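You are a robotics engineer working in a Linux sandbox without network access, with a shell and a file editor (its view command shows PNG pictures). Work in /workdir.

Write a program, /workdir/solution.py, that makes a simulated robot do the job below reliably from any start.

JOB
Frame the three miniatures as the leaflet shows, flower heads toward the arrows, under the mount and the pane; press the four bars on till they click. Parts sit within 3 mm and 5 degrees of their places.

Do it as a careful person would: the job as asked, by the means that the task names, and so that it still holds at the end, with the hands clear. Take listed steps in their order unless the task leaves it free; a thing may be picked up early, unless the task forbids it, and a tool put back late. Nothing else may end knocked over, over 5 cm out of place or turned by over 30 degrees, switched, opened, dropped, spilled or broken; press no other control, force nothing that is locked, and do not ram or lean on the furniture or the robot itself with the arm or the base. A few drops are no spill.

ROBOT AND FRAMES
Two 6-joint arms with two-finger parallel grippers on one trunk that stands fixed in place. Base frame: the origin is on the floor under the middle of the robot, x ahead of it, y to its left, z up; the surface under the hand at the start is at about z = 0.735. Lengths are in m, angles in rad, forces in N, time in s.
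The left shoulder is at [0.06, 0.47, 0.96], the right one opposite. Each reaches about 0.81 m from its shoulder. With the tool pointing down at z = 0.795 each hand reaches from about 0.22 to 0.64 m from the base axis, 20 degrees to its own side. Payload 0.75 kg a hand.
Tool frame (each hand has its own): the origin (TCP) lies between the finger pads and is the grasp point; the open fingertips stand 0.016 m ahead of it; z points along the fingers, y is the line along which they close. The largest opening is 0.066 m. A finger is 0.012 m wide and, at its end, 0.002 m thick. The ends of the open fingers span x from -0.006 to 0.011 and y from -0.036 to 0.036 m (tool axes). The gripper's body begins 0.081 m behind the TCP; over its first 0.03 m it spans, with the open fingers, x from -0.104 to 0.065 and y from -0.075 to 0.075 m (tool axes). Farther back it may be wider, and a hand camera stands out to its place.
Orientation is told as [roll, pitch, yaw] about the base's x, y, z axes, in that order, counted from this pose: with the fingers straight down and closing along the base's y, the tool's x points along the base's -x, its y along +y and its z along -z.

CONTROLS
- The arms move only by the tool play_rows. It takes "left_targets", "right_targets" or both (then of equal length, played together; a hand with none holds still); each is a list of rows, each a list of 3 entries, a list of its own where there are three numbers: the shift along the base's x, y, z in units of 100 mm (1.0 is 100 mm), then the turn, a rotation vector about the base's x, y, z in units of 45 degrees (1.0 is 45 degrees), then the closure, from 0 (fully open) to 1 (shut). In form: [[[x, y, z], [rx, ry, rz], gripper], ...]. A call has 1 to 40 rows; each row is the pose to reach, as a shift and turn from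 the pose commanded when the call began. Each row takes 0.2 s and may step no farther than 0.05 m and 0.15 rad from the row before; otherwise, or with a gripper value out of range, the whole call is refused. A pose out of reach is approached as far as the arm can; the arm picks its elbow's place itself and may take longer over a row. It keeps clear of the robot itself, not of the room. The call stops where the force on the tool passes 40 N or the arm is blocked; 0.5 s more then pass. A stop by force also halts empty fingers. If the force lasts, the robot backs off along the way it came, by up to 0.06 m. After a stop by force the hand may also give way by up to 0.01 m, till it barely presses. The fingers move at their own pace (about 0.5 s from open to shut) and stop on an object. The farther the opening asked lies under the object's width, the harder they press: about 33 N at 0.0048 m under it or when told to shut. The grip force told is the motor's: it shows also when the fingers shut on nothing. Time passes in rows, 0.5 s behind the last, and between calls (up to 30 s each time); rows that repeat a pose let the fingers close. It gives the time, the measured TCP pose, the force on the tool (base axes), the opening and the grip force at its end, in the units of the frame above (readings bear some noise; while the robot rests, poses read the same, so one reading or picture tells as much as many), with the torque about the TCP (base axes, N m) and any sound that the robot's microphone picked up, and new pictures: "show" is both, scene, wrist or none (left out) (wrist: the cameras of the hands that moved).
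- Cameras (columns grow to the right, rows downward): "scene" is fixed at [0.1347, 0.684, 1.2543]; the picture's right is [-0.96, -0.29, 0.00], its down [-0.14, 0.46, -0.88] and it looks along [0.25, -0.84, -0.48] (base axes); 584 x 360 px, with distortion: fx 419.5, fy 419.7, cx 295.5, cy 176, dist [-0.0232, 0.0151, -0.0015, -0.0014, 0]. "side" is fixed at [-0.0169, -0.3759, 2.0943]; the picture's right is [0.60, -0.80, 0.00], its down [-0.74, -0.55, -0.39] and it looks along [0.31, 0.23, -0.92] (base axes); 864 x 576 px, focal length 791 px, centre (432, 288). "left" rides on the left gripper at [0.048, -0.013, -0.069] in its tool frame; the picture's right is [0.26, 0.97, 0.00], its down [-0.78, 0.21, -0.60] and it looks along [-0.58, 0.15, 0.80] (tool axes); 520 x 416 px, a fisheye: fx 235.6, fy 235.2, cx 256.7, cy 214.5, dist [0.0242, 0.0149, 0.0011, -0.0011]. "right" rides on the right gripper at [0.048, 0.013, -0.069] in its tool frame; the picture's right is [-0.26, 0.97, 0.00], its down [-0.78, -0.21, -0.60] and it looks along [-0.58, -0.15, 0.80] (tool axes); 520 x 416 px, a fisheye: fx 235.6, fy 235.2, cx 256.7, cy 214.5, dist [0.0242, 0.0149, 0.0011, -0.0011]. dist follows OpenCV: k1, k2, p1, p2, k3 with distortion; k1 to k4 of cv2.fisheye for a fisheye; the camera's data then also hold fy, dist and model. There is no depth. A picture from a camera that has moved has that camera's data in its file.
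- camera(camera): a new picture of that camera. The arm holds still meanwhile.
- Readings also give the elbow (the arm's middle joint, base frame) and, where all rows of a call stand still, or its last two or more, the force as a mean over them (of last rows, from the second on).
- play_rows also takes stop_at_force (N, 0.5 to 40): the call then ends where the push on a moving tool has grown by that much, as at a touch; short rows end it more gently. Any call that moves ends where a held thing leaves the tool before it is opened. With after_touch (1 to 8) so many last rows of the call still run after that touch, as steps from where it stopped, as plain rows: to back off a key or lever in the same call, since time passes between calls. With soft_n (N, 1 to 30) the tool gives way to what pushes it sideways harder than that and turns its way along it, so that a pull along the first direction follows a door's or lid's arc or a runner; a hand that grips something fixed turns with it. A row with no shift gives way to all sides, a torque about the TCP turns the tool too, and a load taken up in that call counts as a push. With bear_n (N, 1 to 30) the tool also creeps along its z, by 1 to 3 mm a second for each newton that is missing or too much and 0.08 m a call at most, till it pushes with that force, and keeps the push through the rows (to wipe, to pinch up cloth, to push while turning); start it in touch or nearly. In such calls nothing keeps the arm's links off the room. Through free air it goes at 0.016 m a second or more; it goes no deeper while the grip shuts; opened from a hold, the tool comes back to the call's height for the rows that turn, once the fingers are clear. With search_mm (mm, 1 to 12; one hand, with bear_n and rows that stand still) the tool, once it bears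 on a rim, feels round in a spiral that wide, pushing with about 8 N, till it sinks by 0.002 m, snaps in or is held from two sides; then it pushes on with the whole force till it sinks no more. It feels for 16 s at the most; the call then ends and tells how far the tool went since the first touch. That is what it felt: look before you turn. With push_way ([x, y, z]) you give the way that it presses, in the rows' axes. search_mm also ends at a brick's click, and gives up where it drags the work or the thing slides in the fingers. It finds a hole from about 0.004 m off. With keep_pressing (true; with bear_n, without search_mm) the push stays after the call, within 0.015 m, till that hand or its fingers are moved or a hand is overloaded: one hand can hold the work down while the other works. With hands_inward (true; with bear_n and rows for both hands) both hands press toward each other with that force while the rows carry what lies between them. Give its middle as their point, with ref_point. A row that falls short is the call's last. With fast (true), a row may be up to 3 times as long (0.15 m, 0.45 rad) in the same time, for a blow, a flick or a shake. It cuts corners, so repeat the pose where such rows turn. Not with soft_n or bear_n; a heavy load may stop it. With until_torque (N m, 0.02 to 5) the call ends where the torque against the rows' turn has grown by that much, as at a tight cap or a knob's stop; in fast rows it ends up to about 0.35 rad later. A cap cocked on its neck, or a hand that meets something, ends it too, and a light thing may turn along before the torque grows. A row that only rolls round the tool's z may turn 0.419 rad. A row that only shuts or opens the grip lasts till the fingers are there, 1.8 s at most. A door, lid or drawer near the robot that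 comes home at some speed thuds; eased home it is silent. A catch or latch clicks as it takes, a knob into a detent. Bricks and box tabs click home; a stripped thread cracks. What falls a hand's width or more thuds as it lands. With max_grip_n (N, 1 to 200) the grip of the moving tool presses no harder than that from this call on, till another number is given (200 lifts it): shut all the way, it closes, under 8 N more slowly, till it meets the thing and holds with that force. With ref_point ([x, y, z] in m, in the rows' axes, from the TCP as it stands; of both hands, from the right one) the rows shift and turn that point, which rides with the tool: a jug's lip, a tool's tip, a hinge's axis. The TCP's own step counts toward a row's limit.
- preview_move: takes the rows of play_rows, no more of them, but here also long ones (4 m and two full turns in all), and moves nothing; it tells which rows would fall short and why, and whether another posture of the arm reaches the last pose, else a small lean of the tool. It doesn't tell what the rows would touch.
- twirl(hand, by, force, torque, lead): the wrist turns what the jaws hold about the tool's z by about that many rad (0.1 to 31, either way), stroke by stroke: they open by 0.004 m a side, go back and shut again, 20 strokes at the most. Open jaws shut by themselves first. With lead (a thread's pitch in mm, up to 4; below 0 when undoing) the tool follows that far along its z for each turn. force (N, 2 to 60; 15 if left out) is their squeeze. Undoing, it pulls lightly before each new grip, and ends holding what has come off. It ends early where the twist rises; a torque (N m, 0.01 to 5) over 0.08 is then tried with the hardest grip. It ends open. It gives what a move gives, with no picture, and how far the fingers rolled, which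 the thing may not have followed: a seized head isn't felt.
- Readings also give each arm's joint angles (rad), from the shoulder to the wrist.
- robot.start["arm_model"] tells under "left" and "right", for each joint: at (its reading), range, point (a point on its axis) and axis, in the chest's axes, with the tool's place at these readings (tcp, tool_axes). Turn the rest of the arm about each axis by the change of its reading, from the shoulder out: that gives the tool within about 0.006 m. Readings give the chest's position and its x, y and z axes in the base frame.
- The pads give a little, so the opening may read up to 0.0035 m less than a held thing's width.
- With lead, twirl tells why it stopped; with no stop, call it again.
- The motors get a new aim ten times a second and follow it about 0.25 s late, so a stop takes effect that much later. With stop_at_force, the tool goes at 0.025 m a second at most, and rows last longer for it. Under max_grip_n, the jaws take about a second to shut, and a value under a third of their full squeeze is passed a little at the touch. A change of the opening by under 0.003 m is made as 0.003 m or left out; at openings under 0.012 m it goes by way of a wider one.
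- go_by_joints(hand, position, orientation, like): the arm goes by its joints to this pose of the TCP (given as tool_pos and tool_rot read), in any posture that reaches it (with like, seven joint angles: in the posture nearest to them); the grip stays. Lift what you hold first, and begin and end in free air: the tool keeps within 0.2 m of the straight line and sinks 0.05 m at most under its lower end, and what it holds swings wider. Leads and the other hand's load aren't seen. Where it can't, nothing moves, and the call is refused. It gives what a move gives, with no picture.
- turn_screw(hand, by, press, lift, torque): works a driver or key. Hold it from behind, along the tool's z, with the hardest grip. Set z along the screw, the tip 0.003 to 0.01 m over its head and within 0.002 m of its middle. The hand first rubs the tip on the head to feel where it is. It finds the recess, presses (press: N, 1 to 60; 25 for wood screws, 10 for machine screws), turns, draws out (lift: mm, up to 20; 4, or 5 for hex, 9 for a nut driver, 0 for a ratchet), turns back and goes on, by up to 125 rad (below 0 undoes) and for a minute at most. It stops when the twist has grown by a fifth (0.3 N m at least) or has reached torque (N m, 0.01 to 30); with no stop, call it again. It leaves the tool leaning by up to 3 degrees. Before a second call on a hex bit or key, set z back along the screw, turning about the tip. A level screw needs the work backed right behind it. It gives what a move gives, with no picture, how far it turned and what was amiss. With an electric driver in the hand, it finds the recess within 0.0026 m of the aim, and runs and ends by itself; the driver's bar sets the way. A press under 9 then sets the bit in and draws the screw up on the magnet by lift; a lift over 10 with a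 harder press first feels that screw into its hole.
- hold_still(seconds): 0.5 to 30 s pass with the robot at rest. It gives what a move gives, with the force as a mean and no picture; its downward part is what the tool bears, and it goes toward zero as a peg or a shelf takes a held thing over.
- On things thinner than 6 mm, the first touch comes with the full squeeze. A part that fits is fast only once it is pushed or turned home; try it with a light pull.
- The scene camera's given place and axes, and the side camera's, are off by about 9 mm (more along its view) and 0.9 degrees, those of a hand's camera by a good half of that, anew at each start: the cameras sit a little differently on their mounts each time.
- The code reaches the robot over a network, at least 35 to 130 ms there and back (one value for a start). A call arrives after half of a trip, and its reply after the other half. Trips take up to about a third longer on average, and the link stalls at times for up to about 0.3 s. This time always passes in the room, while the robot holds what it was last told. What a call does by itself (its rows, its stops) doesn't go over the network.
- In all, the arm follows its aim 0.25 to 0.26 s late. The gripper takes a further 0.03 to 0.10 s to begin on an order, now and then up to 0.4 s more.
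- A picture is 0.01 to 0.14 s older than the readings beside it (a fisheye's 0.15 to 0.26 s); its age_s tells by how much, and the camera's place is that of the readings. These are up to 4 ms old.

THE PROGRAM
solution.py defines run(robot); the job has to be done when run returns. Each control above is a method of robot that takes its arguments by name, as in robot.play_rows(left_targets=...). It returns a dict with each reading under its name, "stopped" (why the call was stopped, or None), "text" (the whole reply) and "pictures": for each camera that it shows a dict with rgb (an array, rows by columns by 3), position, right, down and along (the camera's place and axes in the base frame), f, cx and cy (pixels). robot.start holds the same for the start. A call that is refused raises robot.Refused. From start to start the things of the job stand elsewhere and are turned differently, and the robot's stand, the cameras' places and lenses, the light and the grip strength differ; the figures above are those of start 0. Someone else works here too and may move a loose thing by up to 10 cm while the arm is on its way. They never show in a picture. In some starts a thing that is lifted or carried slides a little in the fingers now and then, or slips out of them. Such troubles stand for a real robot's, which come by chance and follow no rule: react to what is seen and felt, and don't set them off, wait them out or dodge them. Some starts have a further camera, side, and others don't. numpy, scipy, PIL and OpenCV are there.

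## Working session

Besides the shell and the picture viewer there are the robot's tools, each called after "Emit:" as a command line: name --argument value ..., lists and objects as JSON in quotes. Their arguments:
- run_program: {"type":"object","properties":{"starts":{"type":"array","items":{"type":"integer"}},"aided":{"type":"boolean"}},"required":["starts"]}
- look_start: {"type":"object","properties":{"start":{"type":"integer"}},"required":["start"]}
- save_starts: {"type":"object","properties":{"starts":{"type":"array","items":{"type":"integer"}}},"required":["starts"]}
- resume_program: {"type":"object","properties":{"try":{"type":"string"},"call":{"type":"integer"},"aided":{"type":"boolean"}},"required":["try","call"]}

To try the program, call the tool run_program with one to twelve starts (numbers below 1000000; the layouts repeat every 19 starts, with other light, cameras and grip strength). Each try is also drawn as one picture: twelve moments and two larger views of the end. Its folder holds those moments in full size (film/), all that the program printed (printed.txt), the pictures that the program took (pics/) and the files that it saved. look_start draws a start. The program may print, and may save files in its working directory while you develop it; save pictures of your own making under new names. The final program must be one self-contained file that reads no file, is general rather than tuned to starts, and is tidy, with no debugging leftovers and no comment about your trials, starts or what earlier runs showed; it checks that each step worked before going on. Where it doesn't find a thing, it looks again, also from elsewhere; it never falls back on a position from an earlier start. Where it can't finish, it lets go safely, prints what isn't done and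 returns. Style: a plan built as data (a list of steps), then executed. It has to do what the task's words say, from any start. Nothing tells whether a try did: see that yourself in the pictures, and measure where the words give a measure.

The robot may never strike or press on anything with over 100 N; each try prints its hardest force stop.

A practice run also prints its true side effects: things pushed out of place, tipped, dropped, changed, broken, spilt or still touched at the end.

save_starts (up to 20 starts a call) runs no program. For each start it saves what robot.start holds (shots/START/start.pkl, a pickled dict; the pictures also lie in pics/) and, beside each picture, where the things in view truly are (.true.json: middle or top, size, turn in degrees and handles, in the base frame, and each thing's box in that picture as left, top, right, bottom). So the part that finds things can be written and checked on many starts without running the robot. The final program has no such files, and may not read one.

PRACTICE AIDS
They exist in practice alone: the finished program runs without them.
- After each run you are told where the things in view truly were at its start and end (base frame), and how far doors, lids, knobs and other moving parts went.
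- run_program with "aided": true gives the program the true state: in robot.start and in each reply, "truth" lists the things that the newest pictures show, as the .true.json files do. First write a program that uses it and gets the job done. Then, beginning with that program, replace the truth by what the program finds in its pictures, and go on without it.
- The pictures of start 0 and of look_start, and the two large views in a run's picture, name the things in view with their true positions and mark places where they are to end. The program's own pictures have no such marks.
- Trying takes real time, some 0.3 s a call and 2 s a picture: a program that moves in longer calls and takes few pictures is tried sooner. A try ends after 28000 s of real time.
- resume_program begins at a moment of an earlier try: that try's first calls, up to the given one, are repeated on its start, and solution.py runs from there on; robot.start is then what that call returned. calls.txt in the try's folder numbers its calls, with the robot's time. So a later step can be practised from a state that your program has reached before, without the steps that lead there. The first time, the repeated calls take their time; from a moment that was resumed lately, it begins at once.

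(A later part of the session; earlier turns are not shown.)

```bash
cd /workdir; cat src/a_geom.py src/b_shapes.py
```

```text
"""Frames three miniatures as the leaflet shows, lays the mount and the pane on them and presses the four bars on.

The hands' cameras fit the edges of the things' shapes. A Kalman filter takes these fits in, and so learns both where
the things lie and how far the arms' readings are off. The plan at the end of the file is a list of steps, each with
its own check; the first step that is not done is the one to be tried next.
"""
import copy
import itertools
from contextlib import suppress
from dataclasses import dataclass, replace
from functools import partial
from typing import Callable

import cv2
import numpy as np
from scipy.linalg import block_diag
from scipy.ndimage import gaussian_filter1d
from scipy.spatial import ConvexHull
from scipy.spatial.transform import Rotation

MM = 1e-3
DEG = np.pi / 180
X_AXIS, Y_AXIS, Z_AXIS = np.eye(3)
inv = np.linalg.inv
norm = np.linalg.norm


# ---------------------------------------------------------------- rigid motions

def turn(vector):
    return cv2.Rodrigues(np.asarray(vector, float))[0]


def turn_of(matrix):
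    return Rotation.from_matrix(matrix[:3, :3]).as_rotvec()


def pose(place=(0, 0, 0), axes=None):
    matrix = np.eye(4)
    matrix[:3, 3] = place
    if axes is not None:
        matrix[:3, :3] = axes
    return matrix


def flat(x, y, z, yaw=0.0):
    return pose((x, y, z), turn(Z_AXIS * yaw))


def yaw_of(matrix):
    return np.arctan2(matrix[1, 0], matrix[0, 0])


def wrapped(angle):
    return (angle + np.pi) % (2 * np.pi) - np.pi


def motion(six):
    """The pose made of a shift and a rotation vector."""
    return pose(six[:3], turn(six[3:]))


def six_of(matrix):
    return np.r_[matrix[:3, 3], turn_of(matrix)]


def carry(matrix, points):
    return np.asarray(points) @ matrix[:3, :3].T + matrix[:3, 3]


def carry_all(matrices, points):
    """The points as they lie at each of some poses."""
    return points @ matrices[..., :3, :3].swapaxes(-1, -2) + matrices[..., None, :3, 3]


def lattice(*ranges):
    return np.stack(np.meshgrid(*ranges, indexing="ij"), -1)


def unit(vectors):
    vectors = np.asarray(vectors, float)
    return vectors / np.maximum(norm(vectors, axis=-1, keepdims=True), 1e-12)


def squared_up(axes):
    left, _, right = np.linalg.svd(axes)
    return left @ right


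def adjoint(matrix):
    axes = matrix[:3, :3]
    return np.block([[axes, np.cross(matrix[:3, 3], axes.T).T], [np.zeros((3, 3)), axes]])


def spread(shift_mm, turn_deg, about=None):
    """Covariance of a small motion, given along the axes of the pose `about`."""
    sigma = np.r_[np.ones(3) * shift_mm * MM, np.ones(3) * turn_deg * DEG]
    change = np.eye(6) if about is None else adjoint(about)
    return change @ np.diag(sigma ** 2) @ change.T


def fade(doubt, slot, kept, fresh):
    """Lets the covariance of some of a Kalman filter's values fade toward a fresh one."""
    doubt[slot] *= kept
    doubt[:, slot] *= kept
    doubt[slot, slot] += (1 - kept ** 2) * fresh


def raised(matrix, height):
    return pose(Z_AXIS * height) @ matrix


def gap(start, end):
    """The shift and the rotation vector, both in base axes, from one pose to another."""
    return np.r_[end[:3, 3] - start[:3, 3], turn_of(end[:3, :3] @ start[:3, :3].T)]


def moved(start, step):
    return pose(start[:3, 3] + step[:3], turn(step[3:]) @ start[:3, :3])

# ---------------------------------------------------------------- shapes of the things

BRIGHT = unit([1, 1, 1])
DARK = -BRIGHT
WOODEN = unit([1, 0.2, -1])
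BROWN = unit([-0.1, -1, -1])
GREENER = unit([-1, 0.95, 0])
TINTED = unit([-1, 0.7, 0.3])
GOLDEN = unit([1, 0.8, -0.6])
GILT_END = unit([0.25, 0.5, -1])
UNSEEN = np.zeros(3)
PANE_TINT = np.array([-0.18, -0.1, -0.08], np.float32)
FLOWER_HUES = {"pink": unit([0.4, -0.45, 0.05]), "purple": unit([-0.1, -0.2, 0.3]), "yellow": unit([0.6, 0.3, -0.9])}


class Shape:
    """Edge samples and solid boxes of a rigid thing. Built in mm, kept in m.

    Each sample lies on the rim of a face. It has the colour step onto that face for the case that
    the rim is an outline, and for the case that the wall below the rim is in sight. `firm` is the
    size of a clear step, in the logarithm of the colours, and the steps are kept divided by it.
    """

    def __init__(self, firm=0.3, glassy=False, plain=False):
        self.samples, self.boxes = [], []
        self.firm, self.glassy, self.plain = firm, glassy, plain

    def edge(self, start, end, outward, outline, crease=None, drop=0.0, step=3.0, face=Z_AXIS):
        start, end = np.array(start, float), np.array(end, float)
        length = norm(end - start)
        trim = min(1.5, length / 4)
        count = max(1, round((length - 2 * trim) / step))
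        crease = outline if crease is None else crease
        along = (end - start) / length
        for at in trim + (np.arange(count) + 0.5) * (length - 2 * trim) / count:
            self.samples.append(np.r_[(start + at * along) * MM, along, outward, face, outline / self.firm,
                                      crease / self.firm, drop * MM, length / count * MM])

    def rim(self, u0, u1, v0, v1, z, outline, crease=None, drop=0.0, step=3.0, hole=False, sides="uUvV"):
        """The chosen sides of a level rectangle, or of a rectangular hole."""
        lines = {"u": ((u0, v0), (u0, v1), -X_AXIS), "U": ((u1, v0), (u1, v1), X_AXIS),
                 "v": ((u0, v0), (u1, v0), -Y_AXIS), "V": ((u0, v1), (u1, v1), Y_AXIS)}
        for side in sides:
            start, end, outward = lines[side]
            self.edge((*start, z), (*end, z), -outward if hole else outward, outline, crease, drop, step)

    def box(self, u0, u1, v0, v1, z0, z1):
        self.boxes.append(np.array([[u0, v0, z0], [u1, v1, z1]]) * MM)

    def done(self):
        self.samples = np.array(self.samples).reshape(-1, 20)
        self.points, self.along, self.outward, self.face, self.outline, self.crease = (
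            self.samples[:, k:k + 3] for k in range(0, 18, 3))
        self.drop, self.spacing = self.samples[:, 18], self.samples[:, 19]
        self.boxes = np.array(self.boxes).reshape(-1, 2, 3)
        self.size = np.abs(self.points).max(0, initial=0)
        self.corners = self.size * np.array(list(itertools.product((-1, 1), (-1, 1), (0,))))
        extents = np.vstack([self.points, *self.boxes])
        self.hull = np.array(list(itertools.product(*zip(extents.min(0), extents.max(0)))))
        return self

    def topped(self, other, at):
        """This shape with another one lying squarely on it: less the edges that are then covered."""
        upper = other.samples.copy()
        upper[:, :12] = (upper[:, :12].reshape(-1, 3) @ at[:3, :3].T).reshape(-1, 12)
        upper[:, :3] += at[:3, 3]
        boxes = np.sort(carry(at, other.boxes), 1)
        beyond = np.maximum(boxes[:, 0] - self.points[:, None], self.points[:, None] - boxes[:, 1])[..., :2]
        covered = (beyond < MM).all(2).any(1) & (self.points[:, 2] < boxes[:, 1, 2].max())
        shape = Shape()
        shape.samples, shape.boxes = np.vstack([self.samples[~covered], upper]), np.vstack([self.boxes, boxes])
        return shape.done()

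    def likeness(self, rise, contrast):
        """How well colour steps agree with those of edges: about 1 where they do."""
        if self.glassy:
            off = rise - PANE_TINT
            return 1.4 * np.exp(-(off * off) @ np.full(3, 1 / 0.13 ** 2, np.float32)) * contrast.any(-1)
        contrast = contrast.astype(np.float32)
        return np.tanh(rise @ contrast if contrast.ndim == 1 else (rise * contrast).sum(1))

    def distance(self, points):
        """How far each point lies outside the boxes."""
        beyond = np.maximum(self.boxes[:, 0] - points[:, None], points[:, None] - self.boxes[:, 1])
        return (norm(np.maximum(beyond, 0), axis=2) + np.minimum(beyond.max(2), 0)).min(1, initial=1.0)

    def hides(self, eye, points, grow):
        """Which points lie behind the boxes (grown by a margin), seen from the eye."""
        way = points - eye
        way = np.where(np.abs(way) < 1e-9, 1e-9, way)[:, None]
        low, high = (self.boxes[:, 0] - grow - eye) / way, (self.boxes[:, 1] + grow - eye) / way
        enter, leave = np.minimum(low, high).max(2), np.maximum(low, high).min(2)
        return ((enter < leave) & (enter < 1) & (leave > 0)).any(1)


def frame_shape(length=112.35, width=47.15, wall=25.0, floor=13.8, spacer=19.4, rebate_u=96.0, rebate_v=31.0,
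                pitch=60.0, notch=13.2, pocket=21.9, label=19.9, label_z=14.0, arrow=12.35, base=1.7, tip=16.05):
    """The frame: u runs to the right, v toward the arrows' tips, z up from the table."""
    shape = Shape(firm=0.8)
    shape.box(-length, length, -width, width, 0, floor)
    middles = (-pitch, 0, pitch)
    cuts = [-length] + [middle + side * notch for middle in middles for side in (-1, 1)] + [length]
    for side, outer, inner in ((-1, "v", "V"), (1, "V", "v")):
        v0, v1 = sorted((side * rebate_v, side * width))
        for u0, u1 in zip(cuts[::2], cuts[1::2]):
            shape.box(u0, u1, v0, v1, floor, wall)
            shape.rim(u0, u1, v0, v1, wall, DARK, BRIGHT, wall, sides=outer)
            shape.rim(max(u0, -rebate_u), min(u1, rebate_u), v0, v1, wall, DARK, BRIGHT, wall - spacer, sides=inner)
            shape.rim(u0, u1, v0, v1, wall, UNSEEN, BRIGHT, wall - floor,
                      sides="u" * (u0 > -length) + "U" * (u1 < length))
        v0, v1 = sorted((side * pocket, side * rebate_v))
        for middle in middles:
            shape.rim(middle - notch, middle + notch, -width, width, floor, DARK, BRIGHT, floor, sides=outer)
            for way, free in ((-1, "U"), (1, "u")):
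                u0, u1 = sorted((middle + way * notch, middle + way * pocket))
                shape.box(u0, u1, v0, v1, floor, spacer)
                shape.rim(u0, u1, v0, v1, spacer, BRIGHT, BRIGHT, spacer - floor, sides=free)
                shape.rim(u0, u1, v0, v1, spacer, UNSEEN, BRIGHT, spacer - floor, sides=inner)
    for side, outer, inner in ((-1, "u", "U"), (1, "U", "u")):
        u0, u1 = sorted((side * rebate_u, side * length))
        shape.box(u0, u1, -rebate_v, rebate_v, floor, wall)
        shape.rim(u0, u1, -width, width, wall, DARK, BRIGHT, wall, sides=outer)
        shape.rim(u0, u1, -rebate_v, rebate_v, wall, DARK, BRIGHT, wall - spacer, sides=inner)
    cuts = [-rebate_u] + [middle + side * pocket for middle in middles for side in (-1, 1)] + [rebate_u]
    for u0, u1 in zip(cuts[::2], cuts[1::2]):
        shape.box(u0, u1, -rebate_v, rebate_v, floor, spacer)
        shape.rim(u0, u1, -pocket, pocket, spacer, UNSEEN, BRIGHT, spacer - floor,
                  sides="u" * (u0 > -rebate_u) + "U" * (u1 < rebate_u))
    for middle in middles:
        shape.rim(middle - label, middle + label, -label, label, label_z, BRIGHT)
        corners = np.array([(middle - arrow, base, label_z), (middle + arrow, base, label_z), (middle, tip, label_z)])
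        for start, end in zip(corners, np.roll(corners, -1, 0)):
            shape.edge(start, end, unit(np.cross(end - start, Z_AXIS)), DARK, step=2)
    for u, v in itertools.product((-1, 1), repeat=2):
        for pin_u, pin_v in ((85 * u, 37 * v), (102 * u, 15 * v)):
            shape.box(pin_u - 3, pin_u + 3, pin_v - 3, pin_v + 3, wall, wall + 6)
    return shape.done()


def table_shape():
    shape = Shape(plain=True)
    shape.box(0, 1000, -1000, 1000, -20, 0)
    return shape.done()


def room_wall_shape():
    shape = Shape(plain=True)
    shape.box(-2000, 2000, 0, 500, -2000, 2000)
    return shape.done()


def trunk_shape():
    """The robot's own platform and the columns of its arms, in the base frame."""
    shape = Shape(plain=True)
    shape.box(0, 176, -800, 800, 0, 817)
    for side in (-470, 470):
        shape.box(0, 167, side - 112, side + 112, 0, 1100)
    return shape.done()


def board_shape(u=140.0, v=125.0, top=6.0, stands=False):
    """A board, bare or with the stands for the miniatures (toward -v) and the rails for the sheets."""
    shape = Shape(firm=0.25, plain=True)
    shape.box(-u, u, -v, v, 0, top)
    shape.rim(-u, u, -v, v, top, WOODEN, WOODEN, top, step=6)
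    if stands:
        for middle in (-80, 0, 80):
            shape.box(middle - 12, middle + 12, -98, -72, top, 11)
        for rail_u, rail_v in itertools.product((-60, 60), (0, 90)):
            shape.box(rail_u - 3, rail_u + 3, rail_v - 25, rail_v + 25, top, 14)
    return shape.done()


MINIATURE_STANDS = [flat(u * MM, -85 * MM, 11 * MM, yaw) for u in (-80, 0, 80) for yaw in np.arange(8) * 45 * DEG]
SHEET_STANDS = [flat(u * MM, v * MM, z * MM, yaw) for v, z, shift in ((-85, 11, 40), (0, 14, 25), (90, 14, 25))
                for u in (-shift, 0, shift) for yaw in (0, np.pi)]
DRAWN_WINDOWS = np.array([(u, 66.5, 0) for u in (125.5, 151.5, 177.5)]) * MM


def leaflet_shape(u=210.0, v=305.0):
    """The leaflet's sheet with its drawing from above: u runs to the right and v up from the middle of its foot."""
    shape = Shape()
    shape.box(-u, u, 0, v, -60, 0)
    shape.rim(-u, u, 2, v / 2, 0, BRIGHT, step=6, sides="uUv")
    shape.rim(105.6, 197, 46.8, 86.2, 0, DARK)
    return shape.done()


def miniature_shape(inlaid=False, half=21.0, top=6.0):
    """A miniature on its own, or in its pocket, where it is too loose to tell the frame's place."""
    shape = Shape()
    shape.box(-half, half, -half, half, 0, top)
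    if not inlaid:
        shape.rim(-half, half, -half, half, top, BRIGHT, BRIGHT, step=1.5)
    return shape.done()


def mount_shape(inlaid=False, u=95.0, v=30.0, top=2.0, window=19.0, pitch=60.0):
    """The mount before any ground, or inlaid, when its windows show the white miniatures."""
    shape = Shape(firm=0.4 if inlaid else 0.2)
    if not inlaid:
        shape.rim(-u, u, -v, v, top, GREENER, BRIGHT, top)
    for middle in (-pitch, 0, pitch):
        for rim in ((top, DARK, UNSEEN), (0, UNSEEN, DARK)) if inlaid else ((top, GREENER, BRIGHT, top),):
            shape.rim(middle - window, middle + window, -window, window, *rim, hole=True, step=2)
    cuts = [-u] + [middle + side * window for middle in (-pitch, 0, pitch) for side in (-1, 1)]
    for u0, u1 in zip(cuts[::2], cuts[1::2] + [u]):
        shape.box(u0, u1, -window, window, 0, top)
    shape.box(-u, u, -v, -window, 0, top)
    shape.box(-u, u, window, v, 0, top)
    return shape.done()


def pane_shape(u=95.0, v=30.0, top=2.0):
    shape = Shape(glassy=True)
    shape.box(-u, u, -v, v, 0, top)
    shape.rim(-u, u, -v, v, top, TINTED, UNSEEN, step=2)
    shape.rim(-u, u, -v, v, 0, UNSEEN, TINTED, step=2)
    return shape.done()


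def bar_shape(u, inlaid=False, v=10.2, body=12.6, top=13.2, gold=6.4):
    """A bar before a light ground, or before the frame, where only its gilt strip stands out."""
    shape, step = Shape(firm=0.55), 3 if u > 50 else 2
    shape.box(-u, u, -v, v, 0, body)
    shape.rim(-u, u, -gold, gold, top, GOLDEN, sides="vV", step=step)
    shape.rim(-u, u, -gold, gold, top, GILT_END, sides="uU", step=1.5)
    if not inlaid:
        shape.rim(-u, u, -v, v, 0, UNSEEN, DARK, sides="vV", step=step)
        shape.rim(-u, u, -v, v, 0, UNSEEN, DARK, sides="uU", step=1.5)
        shape.rim(-u, u, -v, v, body, DARK, BRIGHT, body, sides="vV", step=step)
    return shape.done()


def fallen_bar_shape(u, v, top):
    shape, step = Shape(firm=0.55), 3 if u > 50 else 2
    shape.box(-u, u, -v, v, 0, top)
    for sides, spacing in (("vV", step), ("uU", 1.5)):
        shape.rim(-u, u, -v, v, 0, UNSEEN, BROWN, sides=sides, step=spacing)
        shape.rim(-u, u, -v, v, top, BROWN, UNSEEN, sides=sides, step=spacing)
    return shape.done()


def fallen_bar_sketch(u, v=11.0, middle=8.0):
    """About the outline of a fallen bar from any side."""
    shape = Shape()
    shape.rim(-u, u, -v, v, middle, BROWN, sides="vV")
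    shape.rim(-u, u, -v, v, middle, BROWN, sides="uU", step=1.2)
    return shape.done()


FINGERTIPS = np.array([3.8, 0.0, 16.0]) * MM
FINGER_SOLIDS = [np.array(corners) * MM for corners in (
    [(8.9, 0.2, 16), (-1.3, 0, 16), (18.4, 25.7, -36), (18.4, 5.2, -36), (-37.6, 10, -84), (-37.6, 28, -84)],
    [(x, y, z) for x, z in ((26.7, -45.2), (21.3, -39.9), (14, -39.9), (26.7, -52.7), (-37.6, -84)) for y in (8.2, 28)],
    [(x, y, z) for x, z in ((18, -49), (26, -81), (-37, -81)) for y in (12, 28)])]
PALM_SOLID = np.array(list(itertools.product((-60, 40), (-75, 75), (-78.3, -120)))) * MM


def fingers_shape(opening):
    """The outlines of both fingers as the hand's camera sees them, in the tool's frame."""
    shape = Shape()
    facing = unit([0.5, 0, -0.8])
    for side in (-1, 1):
        near, far, back, belly = (np.array([x, side * (opening / MM / 2 + y), z]) for x, y, z in (
            (8.9, 0.2, 16), (-1.3, 0, 16), (14.9, 16.3, -16.8), (-19.8, 5.1, -35)))
        shape.edge(near, back, unit([0.3, side, 0.4]), DARK, step=1.7, face=facing)
        shape.edge(far, belly, unit([-0.3, -side, 0]), DARK, step=1.7, face=facing)
        shape.edge(near, far, -side * Y_AXIS, DARK, step=1.5, face=facing)
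    return shape.done()


def gripper_points(opening):
    """Points on the fingers, then points on the camera, the gripper's body and the wrist (tool's frame)."""
    fingers = [(x, side * (opening / MM / 2 + y), 16 - up)
               for up in (0, 3, 6, 9, 12, 16, 22, 30, 40, 52) for side in (-1, 1)
               for x in np.linspace(-1.3 - 0.36 * up, 8.9 + 0.18 * up, 3) for y in (0.1 * up, 2 + 0.46 * up)]
    body = [*itertools.product((30, 68), (-33, 0, 33), (-55, -81)),
            *itertools.product((-104, -50, 0, 65), (-75, -25, 25, 75), (-81,)),
            *itertools.product((-104, 65), (-75, 75), (-130,)), *itertools.product((-50, 50), (-50, 50), (-230,))]
    return np.array(fingers) * MM, np.array(body) * MM
```

```bash
cd /workdir; cat src/d_arm.py src/e_scene.py
```

```text
# ---------------------------------------------------------------- the arms

FULL_OPENING = 66 * MM
POINTING_DOWN = np.diag([-1.0, 1.0, -1.0])
JOINTS = [0, 1, 3, 4, 5, 6]


def leaning_down(yaw, lean=0.0):
    """The tool's axes with the fingers down, turned about the vertical and leant about the closing line."""
    return turn(Z_AXIS * yaw) @ turn(Y_AXIS * lean) @ POINTING_DOWN


def heading(tool):
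    return np.arctan2(-tool[0, 1], tool[1, 1])


class Chain:
    """An arm's kinematics, as its readings have them."""

    def __init__(self, start, side):
        model, chest = start["arm_model"][side], np.array(start["chest position"])
        self.home = np.array(model["at"])[JOINTS]
        self.pivots = np.array(model["point"])[JOINTS] + chest
        self.axes = unit(np.array(model["axis"])[JOINTS])
        self.ranges = np.array(model["range"])[JOINTS]
        self.tool = pose(model["tcp"] + chest, squared_up(np.array(model["tool_axes"]).T))
        self.shoulder, self.hand_length = self.pivots[1], norm(self.pivots[4] - self.tool[:3, 3])

    def wrist(self, tool):
        return tool[..., :3, 3] - self.hand_length * tool[..., :3, 2]

    def posture(self, tool):
        """Rough joint angles for a tool that points about down."""
        x, y, _ = self.wrist(tool) - self.shoulder
        bearing, way = np.arctan2(y, x), np.sign(self.axes[0, 2])
        return np.array([way * bearing, 0.75, 1.45, 0, 0.95, way * wrapped(bearing - heading(tool))])

    def room(self, angles):
        """How far the joints stand from their nearest stop."""
        return np.minimum(angles - self.ranges[:, 0], self.ranges[:, 1] - angles).min()

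    def forward(self, angles):
        """The tool's pose, and the rates of its place and turn (base axes) with the joints."""
        link, pivots, axes = np.eye(4), [], []
        for pivot, axis, angle in zip(self.pivots, self.axes, angles - self.home):
            pivots.append(carry(link, pivot))
            axes.append(link[:3, :3] @ axis)
            swing = turn(axis * angle)
            link = link @ pose(pivot - swing @ pivot, swing)
        tool = link @ self.tool
        return tool, np.vstack([np.cross(axes, tool[:3, 3] - pivots).T, np.transpose(axes)])

    def levers(self, angles):
        """The levers of the hand's weight about the joints."""
        tool, rates = self.forward(angles)
        return np.cross(rates[3:].T, tool[:3, 2])[:, 2] * self.hand_length / 2 - rates[2]

    def inverse(self, goal, angles):
        for _ in range(25):
            tool, rates = self.forward(angles)
            step = np.linalg.solve(rates.T @ rates + 1e-6 * np.eye(6), rates.T @ gap(tool, goal))
            angles = angles + step / max(1, np.abs(step).max() / 0.4)
            if np.abs(step).max() < 1e-4:
                break
        return angles


class Arm:
    """Moves one arm in terms of its joints' readings, making up for their sag and friction.

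    A joint trails its command by an amount that depends on its lever and on the way it slides. A small Kalman
    filter learns the rest: an offset of the commanded pose, each joint's local sag and each joint's friction.
    """
    SAG = np.array([0, -53, -19, -75, -20, 0]) * 1e-3
    FRICTION = np.array([2.8, 8.8, 6.7, 2, 3, 2.3]) * 1e-3
    FRICTION_BY_LEVER = np.array([0, 23.3, 0, 0, 0, 0]) * 1e-3
    LOCAL_DOUBT = np.diag((np.array([1.5, 3, 2.5, 1.5, 1.5, 1.5]) * 1e-3) ** 2)

    def __init__(self, robot, side):
        self.robot, self.side = robot, side
        self.chain = Chain(robot.start, side)
        self.closure, self.snaps = 0.0, 0
        self.take(robot.start)
        self.aim = self.chain.forward(self.angles + 0.77 * self.SAG * self.chain.levers(self.angles))[0]
        self.learnt = np.zeros(18)
        self.doubt = block_diag(spread(0.7, 0.15), self.LOCAL_DOUBT, np.diag((0.15 * self.FRICTION) ** 2))

    def take(self, reply):
        axes = Rotation.from_euler("xyz", reply[f"{self.side}_tool_rot"]).as_matrix() @ POINTING_DOWN
        self.read = pose(reply[f"{self.side}_tool_pos"], axes)
        self.angles = self.chain.inverse(self.read, np.array(reply[f"{self.side}_joint angles"])[JOINTS])
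        self.opening = reply[f"{self.side}_grip_width"]
        self.snaps += "snap" in reply["text"]
        self.reply = reply

    def trail(self, angles, ways):
        """How far the joints trail while they slide these ways, and the rates of that with the learnt values."""
        (tool, rates), levers = self.chain.forward(angles), self.chain.levers(angles)
        rows = np.hstack([-np.linalg.solve(rates, block_diag(np.eye(3), tool[:3, :3])), np.eye(6), np.diag(ways)])
        friction = self.FRICTION + self.FRICTION_BY_LEVER * abs(levers)
        return self.SAG * levers + ways * friction + rows @ self.learnt, rows

    def play(self, aims):
        """Commands the poses one after another, with rows between them. Tells whether all were played."""
        rows, last = [], self.aim
        for aim in aims:
            step = gap(last, aim)
            count = int(max(norm(step[:3]) / 0.045, norm(step[3:]) / 0.14)) + 1
            rows += [moved(last, step * k / count) for k in range(1, count + 1)]
            last = aim
        for first in range(0, len(rows), 40):
            batch = rows[first:first + 40]
            steps = [gap(self.aim, row) for row in batch]
            targets = [[list(step[:3] * 10), list(step[3:] / (45 * DEG)), self.closure] for step in steps]
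            self.take(self.robot.play_rows(**{f"{self.side}_targets": targets}))
            self.aim = batch[-1]
            if self.reply["stopped"] or "out of reach" in self.reply["text"]:
                self.aim, self.learnt[:6] = self.read, 0
                self.doubt[:6, :6] += spread(8, 1)
                return False
        return True

    def learn(self, ways, swing):
        """Learns from the joints that slid. After a wide swing they come to rest anywhere within their friction."""
        trail, rows = self.trail(self.angles, ways)
        surprise, slid = self.chain.inverse(self.aim, self.angles) - self.angles - trail, abs(ways) > 0.9
        by_tool = inv(self.chain.forward(self.angles)[1])
        noise = by_tool @ spread(0.55, 0.1) @ by_tool.T + np.diag((0.7e-3 + min(swing / 0.05, 1) * self.FRICTION) ** 2)
        gain = self.doubt @ rows[slid].T @ inv((rows @ self.doubt @ rows.T + noise)[slid][:, slid])
        self.learnt += gain @ surprise[slid]
        self.doubt -= gain @ rows[slid] @ self.doubt

    def follow(self, path, free=True):
        """Runs through joint angles, a row each. In free air it learns from where it comes to rest."""
        swing, aims = abs(path[-1] - self.angles).max(), []
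        kept = np.exp(-0.04 - swing / 0.25)
        self.learnt[6:12] *= kept
        fade(self.doubt, slice(6, 12), kept, self.LOCAL_DOUBT)
        for last, angles in zip([self.angles] + path[:-1], path):
            ways = np.clip((angles - last) / 2e-4, -1, 1)
            aims.append(self.chain.forward(angles + self.trail(angles, ways)[0])[0])
        arrived = self.play(aims + aims[-1:])
        if arrived and free:
            self.learn(ways, swing)
        return arrived
# ---------------------------------------------------------------- what is known about the scene

TABLE = 0.735
TRUNK = trunk_shape()


@dataclass(eq=False)
class Thing:
    """A thing and its pose: in the base frame, or in the frame of the hand or thing that holds it.

    `rest` is its pose when it lies over the base's origin, `slack` how far its height and tilts may differ
    from that, and `turns` the yaws to look for, with a `sketch` in place of its shape if it has one. To be known
    in a picture, the share `whole` of its edges has to be in sight, and the share `sure` of these has to be
    found. To be followed, `enough` have to be.
    """
    name: str
    shape: Shape
    rest: np.ndarray = None
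    slack: tuple = (0.3, 0.1, 0.1)
    turns: tuple = (-180, 0)
    whole: float = 0.8
    sure: float = 0.6
    enough: float = 0.55
    least: float = 3.0
    sketch: Shape = None
    pose: np.ndarray = None
    holder: object = None
    slot: slice = None
    lost_at: np.ndarray = None
    losses: int = 0
    seated: bool = False
    upsets = ()

    def now(self):
        return self.holder.now() @ self.pose if self.holder else self.pose

    def error_rates(self):
        return np.eye(6)

    @property
    def framed(self):
        return isinstance(self.holder, Thing) and not self.holder.shape.plain

    @property
    def sought(self):
        """The shape that is looked for in pictures."""
        return self.shape

    def back_in_place(self):
        """Whether it lies where it was missed."""
        return self.lost_at is not None and norm(gap(self.lost_at, self.now())[:3]) < 8 * MM

    def lying(self, shift_mm, yaw_deg):
        """The covariance of the pose of the thing, lying about a place and a yaw."""
        height, roll, pitch = self.slack
        return spread([shift_mm, shift_mm, height], [roll, pitch, yaw_deg], inv(pose(axes=self.rest[:3, :3])))

    def recognised(self, view, fit, sides):
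        """The thing's pose in the camera if it is what its shape was fitted to, otherwise None."""
        past = [view.ends(self.shape, fit.pose, axis)[1] for axis in (X_AXIS, Y_AXIS)]
        alike = (sides[:4] > 0.55).sum() >= 3 if self.shape.plain or self.shape.glassy else sides[4] > 0.72
        return fit.pose if alike and np.max(past) < 1 else None

    def confirmed(self, view, fit):
        """Whether the fit to a close picture bears out that the thing lies where it is thought to."""
        return fit.crosswise > 0.5


class Scene:
    """A Kalman filter over the things' poses and over the errors of the arms' readings."""

    def __init__(self):
        self.doubt = np.zeros((0, 0))
        self.things, self.hands = [], []
        self.spanned = np.zeros((0, 3))

    def enrol(self, doubt):
        self.doubt = block_diag(self.doubt, doubt)
        return slice(len(self.doubt) - len(doubt), len(self.doubt))

    def put(self, thing, at, doubt, holder=None):
        """Sets a thing's pose anew, whatever was known of it before."""
        if thing not in self.things:
            self.things.append(thing)
        thing.pose, thing.holder, thing.slot = at, holder, thing.slot or self.enrol(doubt)
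        self.doubt[thing.slot] = self.doubt[:, thing.slot] = 0
        self.loosen(thing, doubt)

    def forget(self, thing):
        self.things = self.besides(thing)

    def loosen(self, thing, doubt):
        self.doubt[thing.slot, thing.slot] += doubt

    def sight(self, hand, thing):
        """A thing's pose in a hand's camera, and the rates of that pose with the filter's values."""
        rates = np.zeros((6, len(self.doubt)))
        at = thing.now()
        for body, sign in ((thing, 1), (hand, -1)):
            while body:
                rates[:, body.slot] += sign * adjoint(inv(at) @ body.now()) @ body.error_rates()
                body = body.holder
        return inv(hand.camera()) @ at, rates

    def knows(self, *things):
        return all(thing in self.things and (not isinstance(thing.holder, Thing) or self.knows(thing.holder))
                   for thing in things)

    def located(self, *things):
        """Whether it is known where the things are, be it upright or fallen over."""
        return all(any(map(self.knows, (thing, *thing.upsets))) for thing in things)

    def inside(self, points):
        """How far points lie inside the area that the things span, which is all that is known of the table."""
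        return np.minimum(points - self.spanned.min(0), self.spanned.max(0) - points)[..., :2].min(-1)

    def besides(self, *things):
        return [other for other in self.things if other not in things]

    def hiders(self, hand, thing):
        into = inv(hand.camera())
        return [(other.shape, into @ other.now()) for other in self.besides(thing)
                if not other.shape.glassy and other.shape.plain <= thing.shape.glassy]

    def match(self, hand, view, thing, extra=0, start=None):
        """Fits a thing to a picture. Gives the fit, and a function that takes it into the filter."""
        expected, rates = self.sight(hand, thing)
        doubt = rates @ self.doubt @ rates.T + spread(0.15, 0.1) + extra
        fit = view.fit(thing.sought, expected, doubt, self.hiders(hand, thing), thing.least, start)

        def accept():
            self.loosen(thing, extra)
            gain = self.doubt @ rates.T @ inv(doubt)
            self.doubt -= gain @ (doubt - inv(inv(doubt) + fit.information)) @ gain.T
            self.doubt = (self.doubt + self.doubt.T) / 2
            self.correct(gain @ six_of(inv(expected) @ fit.pose))
        return fit, accept

    def correct(self, change):
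        for thing in self.things:
            thing.pose = thing.pose @ motion(change[thing.slot])
        for hand in self.hands:
            hand.errors += change[hand.slot]
            self.doubt[hand.slot, hand.slot][:6, :6] += np.eye(6) * (0.04 * norm(change[hand.slot][:6])) ** 2

    def track(self, hand, view, thing, leeway=None):
        """Takes a picture of a thing into the filter, with some leeway if that fits better. Gives the fit, if any.

        The pictures of a held thing are all alike, so they count only where they show a change: for a short
        thing at both of its ends, since one of them alone is easily mistaken.
        """
        fit, accept = self.match(hand, view, thing)
        if leeway is not None:
            wide, accept_wide = self.match(hand, view, thing, leeway)
            if wide.merit > 1.13 * fit.merit + 1:
                fit, accept = wide, accept_wide
        if fit.found < 10 or fit.share < thing.enough:
            return None
        if thing.holder is not hand:
            accept()
        elif fit.offset(self.sight(hand, thing)[0]) > 0.35 and (fit.crosswise > 0.7 or thing.shape.size[0] > 0.05):
            doubt = self.doubt[thing.slot, thing.slot].copy()
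            accept()
            self.put(thing, thing.pose, doubt, hand)
        return fit

    def discover(self, hand, view, thing, low, high, masked, askew=False, frame=None):
        """Searches a picture for a thing on a part of the table, or on the frame. Tells whether it was found.

        A thing that lies askew may be higher than usual, and lean on something.
        """
        lean = spread([0, 0, 8], [*np.minimum(15, 0.8 / thing.shape.size[1::-1]), 0]) * askew
        camera, free, fits, thing.holder = hand.camera(), copy.copy(view), [], frame
        rest, into = (flat(0, 0, TABLE + 23 * MM), inv(frame.now())) if frame else (thing.rest, np.eye(4))
        for other in masked:
            apart = thing not in (other, other.holder)
            if apart and len(other.shape.points) and other.shape.plain <= thing.shape.plain:
                hull = carry(inv(camera) @ other.now(), other.shape.hull)
                free.clear = free.clear & ~view.lens.covered(hull, 4 * other.shape.plain)
        yaws = np.arange(*np.array(thing.turns) * DEG, min(8 * DEG, 4.5 * MM / thing.shape.size[0]))
        for at in free.scan(thing.sketch or thing.sought, camera, rest, yaws, low, high):
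            self.put(thing, into @ at, thing.lying(6, 4) + lean, frame)
            fit = self.match(hand, view, thing)[0]
            whole = free.shows(view.project(carry(fit.pose, thing.sought.points))).mean()
            if whole > thing.whole and fit.share > thing.sure:
                fits.append((fit, view.sides(thing.sought, fit.pose, self.hiders(hand, thing))))
        for fit, sides in sorted(fits, key=lambda pair: -pair[0].merit):
            at = thing.recognised(view, fit, sides)
            if at is not None:
                seen = camera @ at
                self.put(thing, into @ flat(*seen[:2, 3], 0, yaw_of(seen)) @ rest, thing.lying(100, 30) + lean, frame)
                self.match(hand, view, thing, start=at)[1]()
                return True
        self.forget(thing)
        return False


class Hand:
    """An arm with its camera, and where its tool truly is.

    The errors of its readings are six joint offsets, a shift of the shoulder, and a small rest
    at the tool that changes as the arm moves.
    """
    REST = spread(0.6, 0.25)
    holder = None

    def __init__(self, robot, scene, side):
        self.robot, self.scene, self.side = robot, scene, side
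        self.arm = Arm(robot, side)
        self.chain = self.arm.chain
        self.lens = Lens(robot.start["pictures"][side], self.arm.read)
        self.calibrated = self.lens.calibrate(robot.start["pictures"][side]["rgb"], self.arm.opening)
        self.errors = np.zeros(15)
        self.slot = scene.enrol(block_diag(np.diag((np.r_[20, 8, 8, 30, 35, 55, 3, 3, 3] * 1e-3) ** 2), self.REST))
        self.last_look, self.camera_gap, self.shunned = self.arm.read, np.zeros(3), []
        scene.hands.append(self)

    def now(self):
        tool = self.chain.forward(self.arm.angles + self.errors[:6])[0]
        return pose(self.errors[6:9]) @ tool @ motion(self.errors[9:])

    def camera(self):
        return self.now() @ self.lens.mount

    def error_rates(self):
        tool, rates = self.chain.forward(self.arm.angles + self.errors[:6])
        return np.hstack([np.kron(np.eye(2), tool[:3, :3].T) @ np.hstack([rates, np.eye(6, 3)]), np.eye(6)])

    def angles_for(self, goal, near=None):
        near = self.arm.angles if near is None else near
        goal = pose(-self.errors[6:9]) @ goal @ inv(motion(self.errors[9:]))
        return self.chain.inverse(goal, near + self.errors[:6]) - self.errors[:6]

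    def can_take(self, goal, opening):
        """Whether the tool can stand at this pose, with the joints clear of their stops and the hand of the trunk."""
        angles = self.angles_for(goal, self.chain.posture(goal))
        tool = pose(self.errors[6:9]) @ self.chain.forward(angles + self.errors[:6])[0]
        gripper = carry(self.chain.forward(angles)[0], np.vstack(gripper_points(opening)))
        return (norm(gap(tool, goal)[:3]) < 5 * MM and self.chain.room(angles) > 0.02 and angles[4] > 0.25
                and TRUNK.distance(gripper).min() > 6 * MM)

    def load(self):
        return next((thing for thing in self.scene.things if thing.holder is self), None)

    def bulk(self):
        """Points on the gripper and on what it holds, in the tool's frame."""
        load = self.load()
        return np.vstack([*gripper_points(FULL_OPENING), *([carry(load.pose, load.shape.hull)] if load else [])])

    def picture(self):
        """Takes a picture: anew, and with new readings, if the arm seems to have crept since it was last read."""
        for _ in range(3):
            reply, last_gap = self.robot.camera(camera=self.side), self.camera_gap
            picture = reply["pictures"][self.side]
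            self.arm.snaps += "snap" in reply["text"]
            self.camera_gap = gap(self.arm.read @ self.lens.nominal, camera_pose(picture))[:3]
            if norm(self.camera_gap - last_gap) < 0.5 * MM:
                break
            self.arm.take(self.robot.hold_still(seconds=0.5))
        return self.view_of(picture)

    def view_of(self, picture):
        step = gap(self.last_look, self.arm.read)
        kept = np.exp(-0.01 - norm(step[:3]) / 0.3 - norm(step[3:]) / 1.5)
        self.errors[9:] *= kept
        fade(self.scene.doubt, slice(self.slot.stop - 6, self.slot.stop), kept, self.REST)
        self.last_look = self.arm.read
        self.calibrated = self.calibrated or self.lens.calibrate(picture["rgb"], self.arm.opening)
        return View(self.lens, picture["rgb"], self.arm.opening)
```

```bash
cd /workdir; cat src/f_things.py src/g_move.py
```

```text
# ---------------------------------------------------------------- the things of the job

LEANS = np.arange(-20, 36, 5) * DEG
HALF_TURN = flat(0, 0, 0, np.pi)
PATIENCE, PATIENCE_AFTER_FALL = 8, 3


def opening_for(width):
    return min(width + 12 * MM, FULL_OPENING)


def leaning_grips(holds):
    """The tool's poses in a thing's frame, and how awkward each is.

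    Each hold has an awkwardness, a yaw, an offset along the jaws and a height for the fingertips.
    """
    grips, costs = [], []
    for (cost, yaw, offset, tips), flip, lean in itertools.product(holds, (0, np.pi), LEANS):
        axes = leaning_down(yaw + flip, lean)
        place = carry(flat(0, 0, 0, yaw), [offset, 0, tips + 5 * MM * abs(np.sin(lean))])
        grips.append(pose(place - axes @ FINGERTIPS, axes))
        costs.append(cost + (lean / (20 * DEG if lean > 0 else 10 * DEG)) ** 2)
    return np.array(grips), np.array(costs)


class Leaflet(Thing):
    def hues(self, view, at):
        """For each window of the drawing from above, how much it shows of each flower's hue."""
        inks = [view.ink(at @ pose(window), 5 * MM)[1].mean(0) for window in DRAWN_WINDOWS]
        return np.array(inks) @ np.array(list(FLOWER_HUES.values())).T

    def recognised(self, view, fit, sides):
        index, likeness = view.likenesses(self.shape, fit.pose, ())
        drawn = self.shape.outline @ DARK > 0
        found = (likeness[drawn[index]] > 0.7).sum() / drawn.sum()
        return fit.pose if fit.error < 0.36 and sides[2] > 0.5 and found > 0.7 else None


@dataclass(eq=False)
class Part(Thing):
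    """A thing that goes into the frame.

    `seats` are its places there, `rims` the heights above them of what it has to slip past, and `proud` is how
    far above them it is let go. It is `seated` once it was seen there, and `fast` once it is in for good:
    from then on it counts as a piece of the frame, to which it adds the shape `inlaid`. `patience` counts down
    the attempts to take it up where it lies.
    """
    inlaid: Shape = None
    seats: tuple = ()
    rims: tuple = ()
    proud: float = 0.0
    fast: bool = False
    patience: int = PATIENCE
    stands = ()
    rolls = (0,)

    def holds(self):
        """Where the jaws may close on it."""
        raise NotImplementedError

    def confirmed(self, view, fit):
        return self.framed or max(view.ends(self.shape, fit.pose, X_AXIS)[1]) < 1

    def misfit(self, target):
        """How far its lower corners lie from a target's: the most sideways, the least and the most in height."""
        offsets = carry(inv(target) @ self.now(), self.shape.corners) - self.shape.corners
        return np.abs(offsets[:, :2]).max(), offsets[:, 2].min(), offsets[:, 2].max()

    def held_too_deep(self):
        """Whether the fingertips reach so far below it that they would come down first."""
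        return carry(inv(self.pose), FINGERTIPS)[2] < min(0, *(tips for *_, tips in self.holds())) - 2.5 * MM

    def corners_held(self):
        return carry(self.pose, self.shape.corners)

    def rolled(self, grips, roll):
        """Grips turned about the part's length, with the lower fingertip about as high as before."""
        return pose(Z_AXIS * abs(np.sin(roll)) * (self.opening / 2 - 4 * MM), turn(X_AXIS * roll)) @ grips

    @property
    def width(self):
        return 2 * self.shape.size[1]

    @property
    def opening(self):
        return opening_for(self.width)


class Miniature(Part):
    stands = MINIATURE_STANDS

    def holds(self):
        deep = [((offset / 8) ** 2, yaw, offset * MM, 1.2 * MM)
                for yaw in (0, np.pi / 2) for offset in (-6, -3, 0, 3, 6)]
        return deep + [(20, yaw, 0, 3.5 * MM) for yaw in (0, np.pi / 2)]

    def recognised(self, view, fit, sides):
        points, ink = view.ink(fit.pose @ pose(self.shape.size * Z_AXIS), 18 * MM)
        heads = {colour: np.maximum(ink @ hue - 0.6 * norm(ink, axis=1), 0) for colour, hue in FLOWER_HUES.items()}
        colour = max(heads, key=lambda colour: heads[colour].sum())
        if (sides > 0.6).sum() < 4 or not self.name.startswith(colour) or heads[colour].mean() < 0.006:
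            return None
        u, v, _ = heads[colour] @ points
        return fit.pose @ flat(0, 0, 0, np.round(np.arctan2(-u, v) / (90 * DEG)) * 90 * DEG)

    def confirmed(self, view, fit):
        if not view.shows(view.project(carry(fit.pose, 0.8 * self.shape.hull))).all():
            return True
        at = self.recognised(view, fit, np.ones(5))
        return at is not None and np.allclose(at, fit.pose)


class Sheet(Part):
    stands = SHEET_STANDS

    @property
    def sought(self):
        return self.inlaid if self.inlaid and self.seated else self.shape

    def holds(self):
        """The fingertips reach below it, but so little that the pane is inside the rim when they meet the mount."""
        deep = [(abs(notch) / 40 + (offset / 8) ** 2, 0, (notch + offset) * MM, -(self.proud or 3 * MM))
                for notch in (-60, 0, 60) for offset in (-6, -3, 0, 3, 6)]
        return deep + [(12 + abs(notch) / 3, 0, notch * MM, 0) for notch in (-60, 0, 60)]


class Bar(Part):
    rolls = np.arange(-15, 16, 5) * DEG

    @property
    def sought(self):
        return self.inlaid if self.framed or isinstance(self.holder, Hand) else self.shape

    def holds(self):
        farthest = 0.7 * self.shape.size[0] - 12 * MM
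        return [((offset / (0.6 * self.shape.size[0])) ** 2, 0, offset, 3 * MM)
                for offset in np.linspace(-farthest, farthest, 7)]

    def recognised(self, view, fit, sides):
        flanked = sides[2:4].min() > 0.25 and sides[2:4].max() > 0.85 and sides[4] > 0.78
        return fit.pose if flanked and view.ends(self.sought, fit.pose, X_AXIS) == ([1, 1], [-1, -1]) else None

    def confirmed(self, view, fit):
        short_of, past = view.ends(self.shape, fit.pose, X_AXIS)
        return self.framed or min(short_of) >= 0 >= max(past)


@dataclass(eq=False)
class Upset(Part):
    """A part as it lies when it has fallen over.

    `tips` are the turns that take it past its balance, and `grasps` the holds from which they can be made.
    """
    patience: int = PATIENCE_AFTER_FALL
    original: Part = None
    tips: tuple = ()
    grasps: tuple = ()

    def holds(self):
        return self.grasps


class BlankMiniature(Upset):
    def recognised(self, view, fit, sides):
        side = np.linspace(-17 * MM, 17 * MM, 21)
        logs = view.surface(fit.pose, side, side, self.shape.size[2:])[1]
        blank = logs.std(0).max() < 0.04 and np.ptp(logs.mean(0)) < 0.3
        return fit.pose if blank and (sides > 0.6).sum() >= 4 else None


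class FallenBar(Upset):
    """A bar on its back, with the sockets up, or on its side, with the gilt strip toward +v."""
    rolls = Bar.rolls

    def marks(self, view, at, v, z):
        """What the middle line of a face shows: gilt, wood with both sockets, bare wood or none of these."""
        length = self.shape.size[0]
        points, logs = view.surface(at, np.arange(4 * MM - length, length - 4 * MM, MM), [v], [z])
        light, socket = logs.mean(1), 85 * MM if length > 0.1 else 15 * MM
        depth = np.median(light) - max(light[abs(points[:, 0] - u) < 5 * MM].min() for u in (-socket, socket))
        redder, yellower = np.median(-np.diff(logs), 0)
        return None if redder < 0.08 else "gilt" if yellower > 1.2 * redder else "sockets" if depth > 0.12 else "wood"

    def recognised(self, view, fit, sides):
        _, half, height = self.shape.size
        facing = np.sign(inv(fit.pose)[1, 3])
        top, wall = self.marks(view, fit.pose, 0, height), self.marks(view, fit.pose, facing * half, height / 2)
        marked = top == ("sockets" if 2 * half > height else "wood")
        goes_on = self.shape.size[0] < 0.1 and max(view.ends(self.shape, fit.pose, X_AXIS)[1]) > 0
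        in_sight = view.shows(view.project(carry(fit.pose, self.shape.hull))).all()
        if not marked or goes_on or sides[4] < 0.55 or not in_sight:
            return None
        return fit.pose if (wall == "gilt") == (facing > 0) else fit.pose @ HALF_TURN

    def confirmed(self, view, fit):
        return True


def upsets_of(part):
    """The ways in which a miniature or a bar may lie after a fall."""
    def upset(kind, shape, tips, grasps, **more):
        return kind(f"fallen {part.name}", shape, part.rest, part.slack,
                    original=part, tips=tips, grasps=grasps, **more)

    def either_way(degrees, *axes):
        return [way * degrees * DEG * axis for way in (-1, 1) for axis in axes]

    if isinstance(part, Miniature):
        grasps = [(0, yaw, offset, 1.2 * MM) for yaw in (0, np.pi / 2) for offset in (-12 * MM, 12 * MM)]
        return [upset(BlankMiniature, part.shape, either_way(108, X_AXIS, Y_AXIS), grasps, turns=part.turns, sure=0.7)]
    length = part.shape.size[0]
    fallen = partial(upset, FallenBar, sketch=fallen_bar_sketch(length / MM), whole=0.4, sure=0.5, enough=0.4)
    tips = either_way(84, X_AXIS) if length > 0.1 else either_way(118, Y_AXIS)
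    return [fallen(fallen_bar_shape(length / MM, 10.2, 13.2), tips, [(0, 0, u * length, 3 * MM) for u in (-0.5, 0.5)]),
            fallen(fallen_bar_shape(length / MM, 6.6, 20.4), [48 * DEG * X_AXIS],
                   [(abs(u), 0, u * length, 13 * MM) for u in (-0.3, 0, 0.3)])]


class Kit:
    """Everything that lies on the table."""

    def __init__(self):
        def lying(height):
            return flat(0, 0, TABLE + height * MM)

        def either_way(*seats):
            return tuple(seat @ flip for seat in seats for flip in (np.eye(4), HALF_TURN))

        self.table = Thing("table", table_shape(), lying(0))
        self.trunk = Thing("trunk", TRUNK, np.eye(4))
        self.room_wall = Thing("wall", room_wall_shape(), pose(0.15 * Y_AXIS))
        self.frame = Thing("frame", frame_shape(), lying(0), turns=(-150, -30), whole=0.7, sure=0.7, enough=0.65)
        self.leaflet = Leaflet("leaflet", leaflet_shape(), lying(1) @ pose(axes=turn(X_AXIS * 75.5 * DEG)), (1, 1, 0.2),
                               (-105, -75), whole=0.6, sure=0.7)
        self.boards = [Thing(f"{which} board", board_shape(), lying(0), whole=0.5, sure=0.8)
                       for which in ("one", "other")]
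        self.miniatures = [Miniature(f"{colour} miniature", miniature_shape(), lying(7), (7, 3, 3), (-135, -45),
                                     sure=0.75, inlaid=miniature_shape(True), rims=(5.6 * MM,))
                           for colour in FLOWER_HUES]
        self.mount = Sheet("mount", mount_shape(), lying(9), (7, 3, 2), sure=0.75, enough=0.5,
                           inlaid=mount_shape(True), seats=either_way(flat(0, 0, 19.8 * MM)), rims=(5.2 * MM,))
        self.pane = Sheet("pane", pane_shape(), lying(9), (7, 3, 2), sure=0.5, enough=0.5, least=1.0,
                          seats=either_way(flat(0, 0, 21.8 * MM)), rims=(3.2 * MM,), proud=2 * MM)
        long_seats = either_way(*(flat(0, v * MM, 25 * MM) for v in (37, -37)))
        short_seats = either_way(*(flat(u * MM, 0, 25 * MM, np.pi / 2) for u in (102, -102)))
        self.long_bars = [Bar(f"{which} long bar", bar_shape(112.4), lying(3), (4, 8, 2), enough=0.45, seats=long_seats,
                              inlaid=bar_shape(112.4, True), rims=(6 * MM,), proud=1.5 * MM)
                          for which in ("first", "second")]
        self.short_bars = [Bar(f"{which} short bar", bar_shape(26), lying(3), (4, 8, 8), whole=0.9, enough=0.45,
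                               seats=short_seats, inlaid=bar_shape(26, True), rims=(12.6 * MM, 6 * MM), proud=1.5 * MM)
                           for which in ("first", "second")]
        self.frame_sides = [
            Thing("side", fallen_bar_shape(half, 8, 25), pose=flat(way * u, way * v, 0, yaw), holder=self.frame)
            for half, u, v, yaw in ((113, 0, 39, 0), (48, 104, 0, np.pi / 2)) for way in (-MM, MM)]
        self.pictures_spot = None
        self.bars = self.long_bars + self.short_bars
        self.parts = [self.mount, *self.miniatures, *self.bars, self.pane]
        for part in self.miniatures + self.bars:
            part.upsets = upsets_of(part)
        self.upsets = [upset for part in self.parts for upset in part.upsets]

    def loose_parts(self):
        return [part for part in self.parts if not part.seated]
# ---------------------------------------------------------------- paths

CRUISE = TABLE + 0.07
LONGEST_REACH = 0.587
BULGES = (0, -0.04, 0.04, -0.09, 0.09, -0.15)


def distances(points, things, farthest=0.03):
    """How far each point lies from the nearest of the things, up to a limit."""
    least = np.full(points.shape[:-1], farthest)
    for thing in things:
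        local = carry(inv(thing.now()), points)
        near = ((local > thing.shape.hull[0] - farthest) & (local < thing.shape.hull[-1] + farthest)).all(-1)
        least[near] = np.minimum(least[near], thing.shape.distance(local[near]))
    return least


def joint_path(hand, tools, angles):
    path = [angles]
    for tool in tools:
        path.append(hand.angles_for(tool, path[-1]))
    return path[1:]


def line(start, goal, step=0.02):
    way = gap(start, goal)
    count = max(2, int(max(norm(way[:3]) / step, norm(way[3:]) / 0.12)) + 1)
    return [moved(start, way * k / count) for k in range(1, count + 1)]


def arc(chain, start, goal, bulge, long_way):
    """Poses along an arc round the shoulder that bulges along x, with the hand spinning the short or the long way."""
    ends = []
    for tool in (start, goal):
        wrist = chain.wrist(tool) - chain.shoulder
        ends.append(np.array([np.hypot(*wrist[:2]), np.arctan2(wrist[1], wrist[0]), wrist[2], heading(tool)]))
    leans = [turn(-Z_AXIS * heading(tool)) @ tool[:3, :3] for tool in (start, goal)]
    lean = turn_of(leans[1] @ leans[0].T)
    way = ends[1] - ends[0]
    way[3] = wrapped(way[3]) - long_way * np.copysign(2 * np.pi, wrapped(way[3]))
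    length = norm(way[:3] * [1, 0.6, 1]) + 3 * abs(bulge)
    count = int(max(length / 0.04, np.hypot(way[3], norm(lean)) / 0.13)) + 2
    tools = []
    for share in np.arange(1, count + 1) / count:
        radius, bearing, height, yaw = ends[0] + share * way
        axes = turn(Z_AXIS * yaw) @ turn(lean * share) @ leans[0]
        ahead = radius * np.cos(bearing) + bulge * np.sin(np.pi * share) ** 0.6
        wrist = chain.shoulder + [ahead, radius * np.sin(bearing), height]
        tools.append(pose(wrist + chain.hand_length * axes[:, 2], axes))
    return np.array(tools)


def swing(hand, start, goal):
    """Poses along the way on which all joints turn evenly."""
    chain = hand.chain
    first, last = chain.inverse(start, hand.arm.angles), chain.inverse(goal, chain.posture(goal))
    count = int(norm(last - first) / 0.08) + 3
    return np.array([chain.forward(angles)[0] for angles in np.linspace(first, last, count)[1:]])


def flight(hand, goal):
    """The joint path up, over and down to a pose that keeps clear of the things, and a load over the table.

    None if there is none.
    """
    start, bulk, obstacles = hand.now(), hand.bulk(), hand.scene.besides(hand.load())
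    over = [raised(tool, max(0, CRUISE - carry(tool, bulk)[:, 2].min())) for tool in (start, goal)]
    rise = line(start, over[0]) if over[0][2, 3] > start[2, 3] + 2 * MM else []
    fall = line(over[1], goal) if over[1][2, 3] > goal[2, 3] + 2 * MM else []
    arcs = [(0, arc(hand.chain, *over, *way)) for way in itertools.product(BULGES, (False, True))]
    options = []
    for cost, tools in (*arcs, (100, swing(hand, *over))):
        room = distances(carry_all(tools, bulk), obstacles).min(1)
        if hand.load():
            inside = hand.scene.inside((tools @ hand.load().pose)[:, :3, 3])
            cost += (np.maximum(0.04 - inside, 0) ** 2).sum() / 0.025 ** 2
        reach = norm(hand.chain.wrist(tools) - hand.chain.shoulder, axis=1)
        if room.min() > min(0.004, room[0] - MM, room[-1] - MM) and reach.max() < LONGEST_REACH + 0.012:
            options.append((cost + len(tools) + (np.maximum(0.025 - room, 0) ** 2).sum() / 0.005 ** 2, tools))
    for _, tools in sorted(options, key=lambda option: option[0]):
        path = joint_path(hand, [*rise, *tools, *fall], hand.arm.angles)
        if all(hand.chain.room(angles) > 0 for angles in path[len(rise):]):
            return path
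    return None
```

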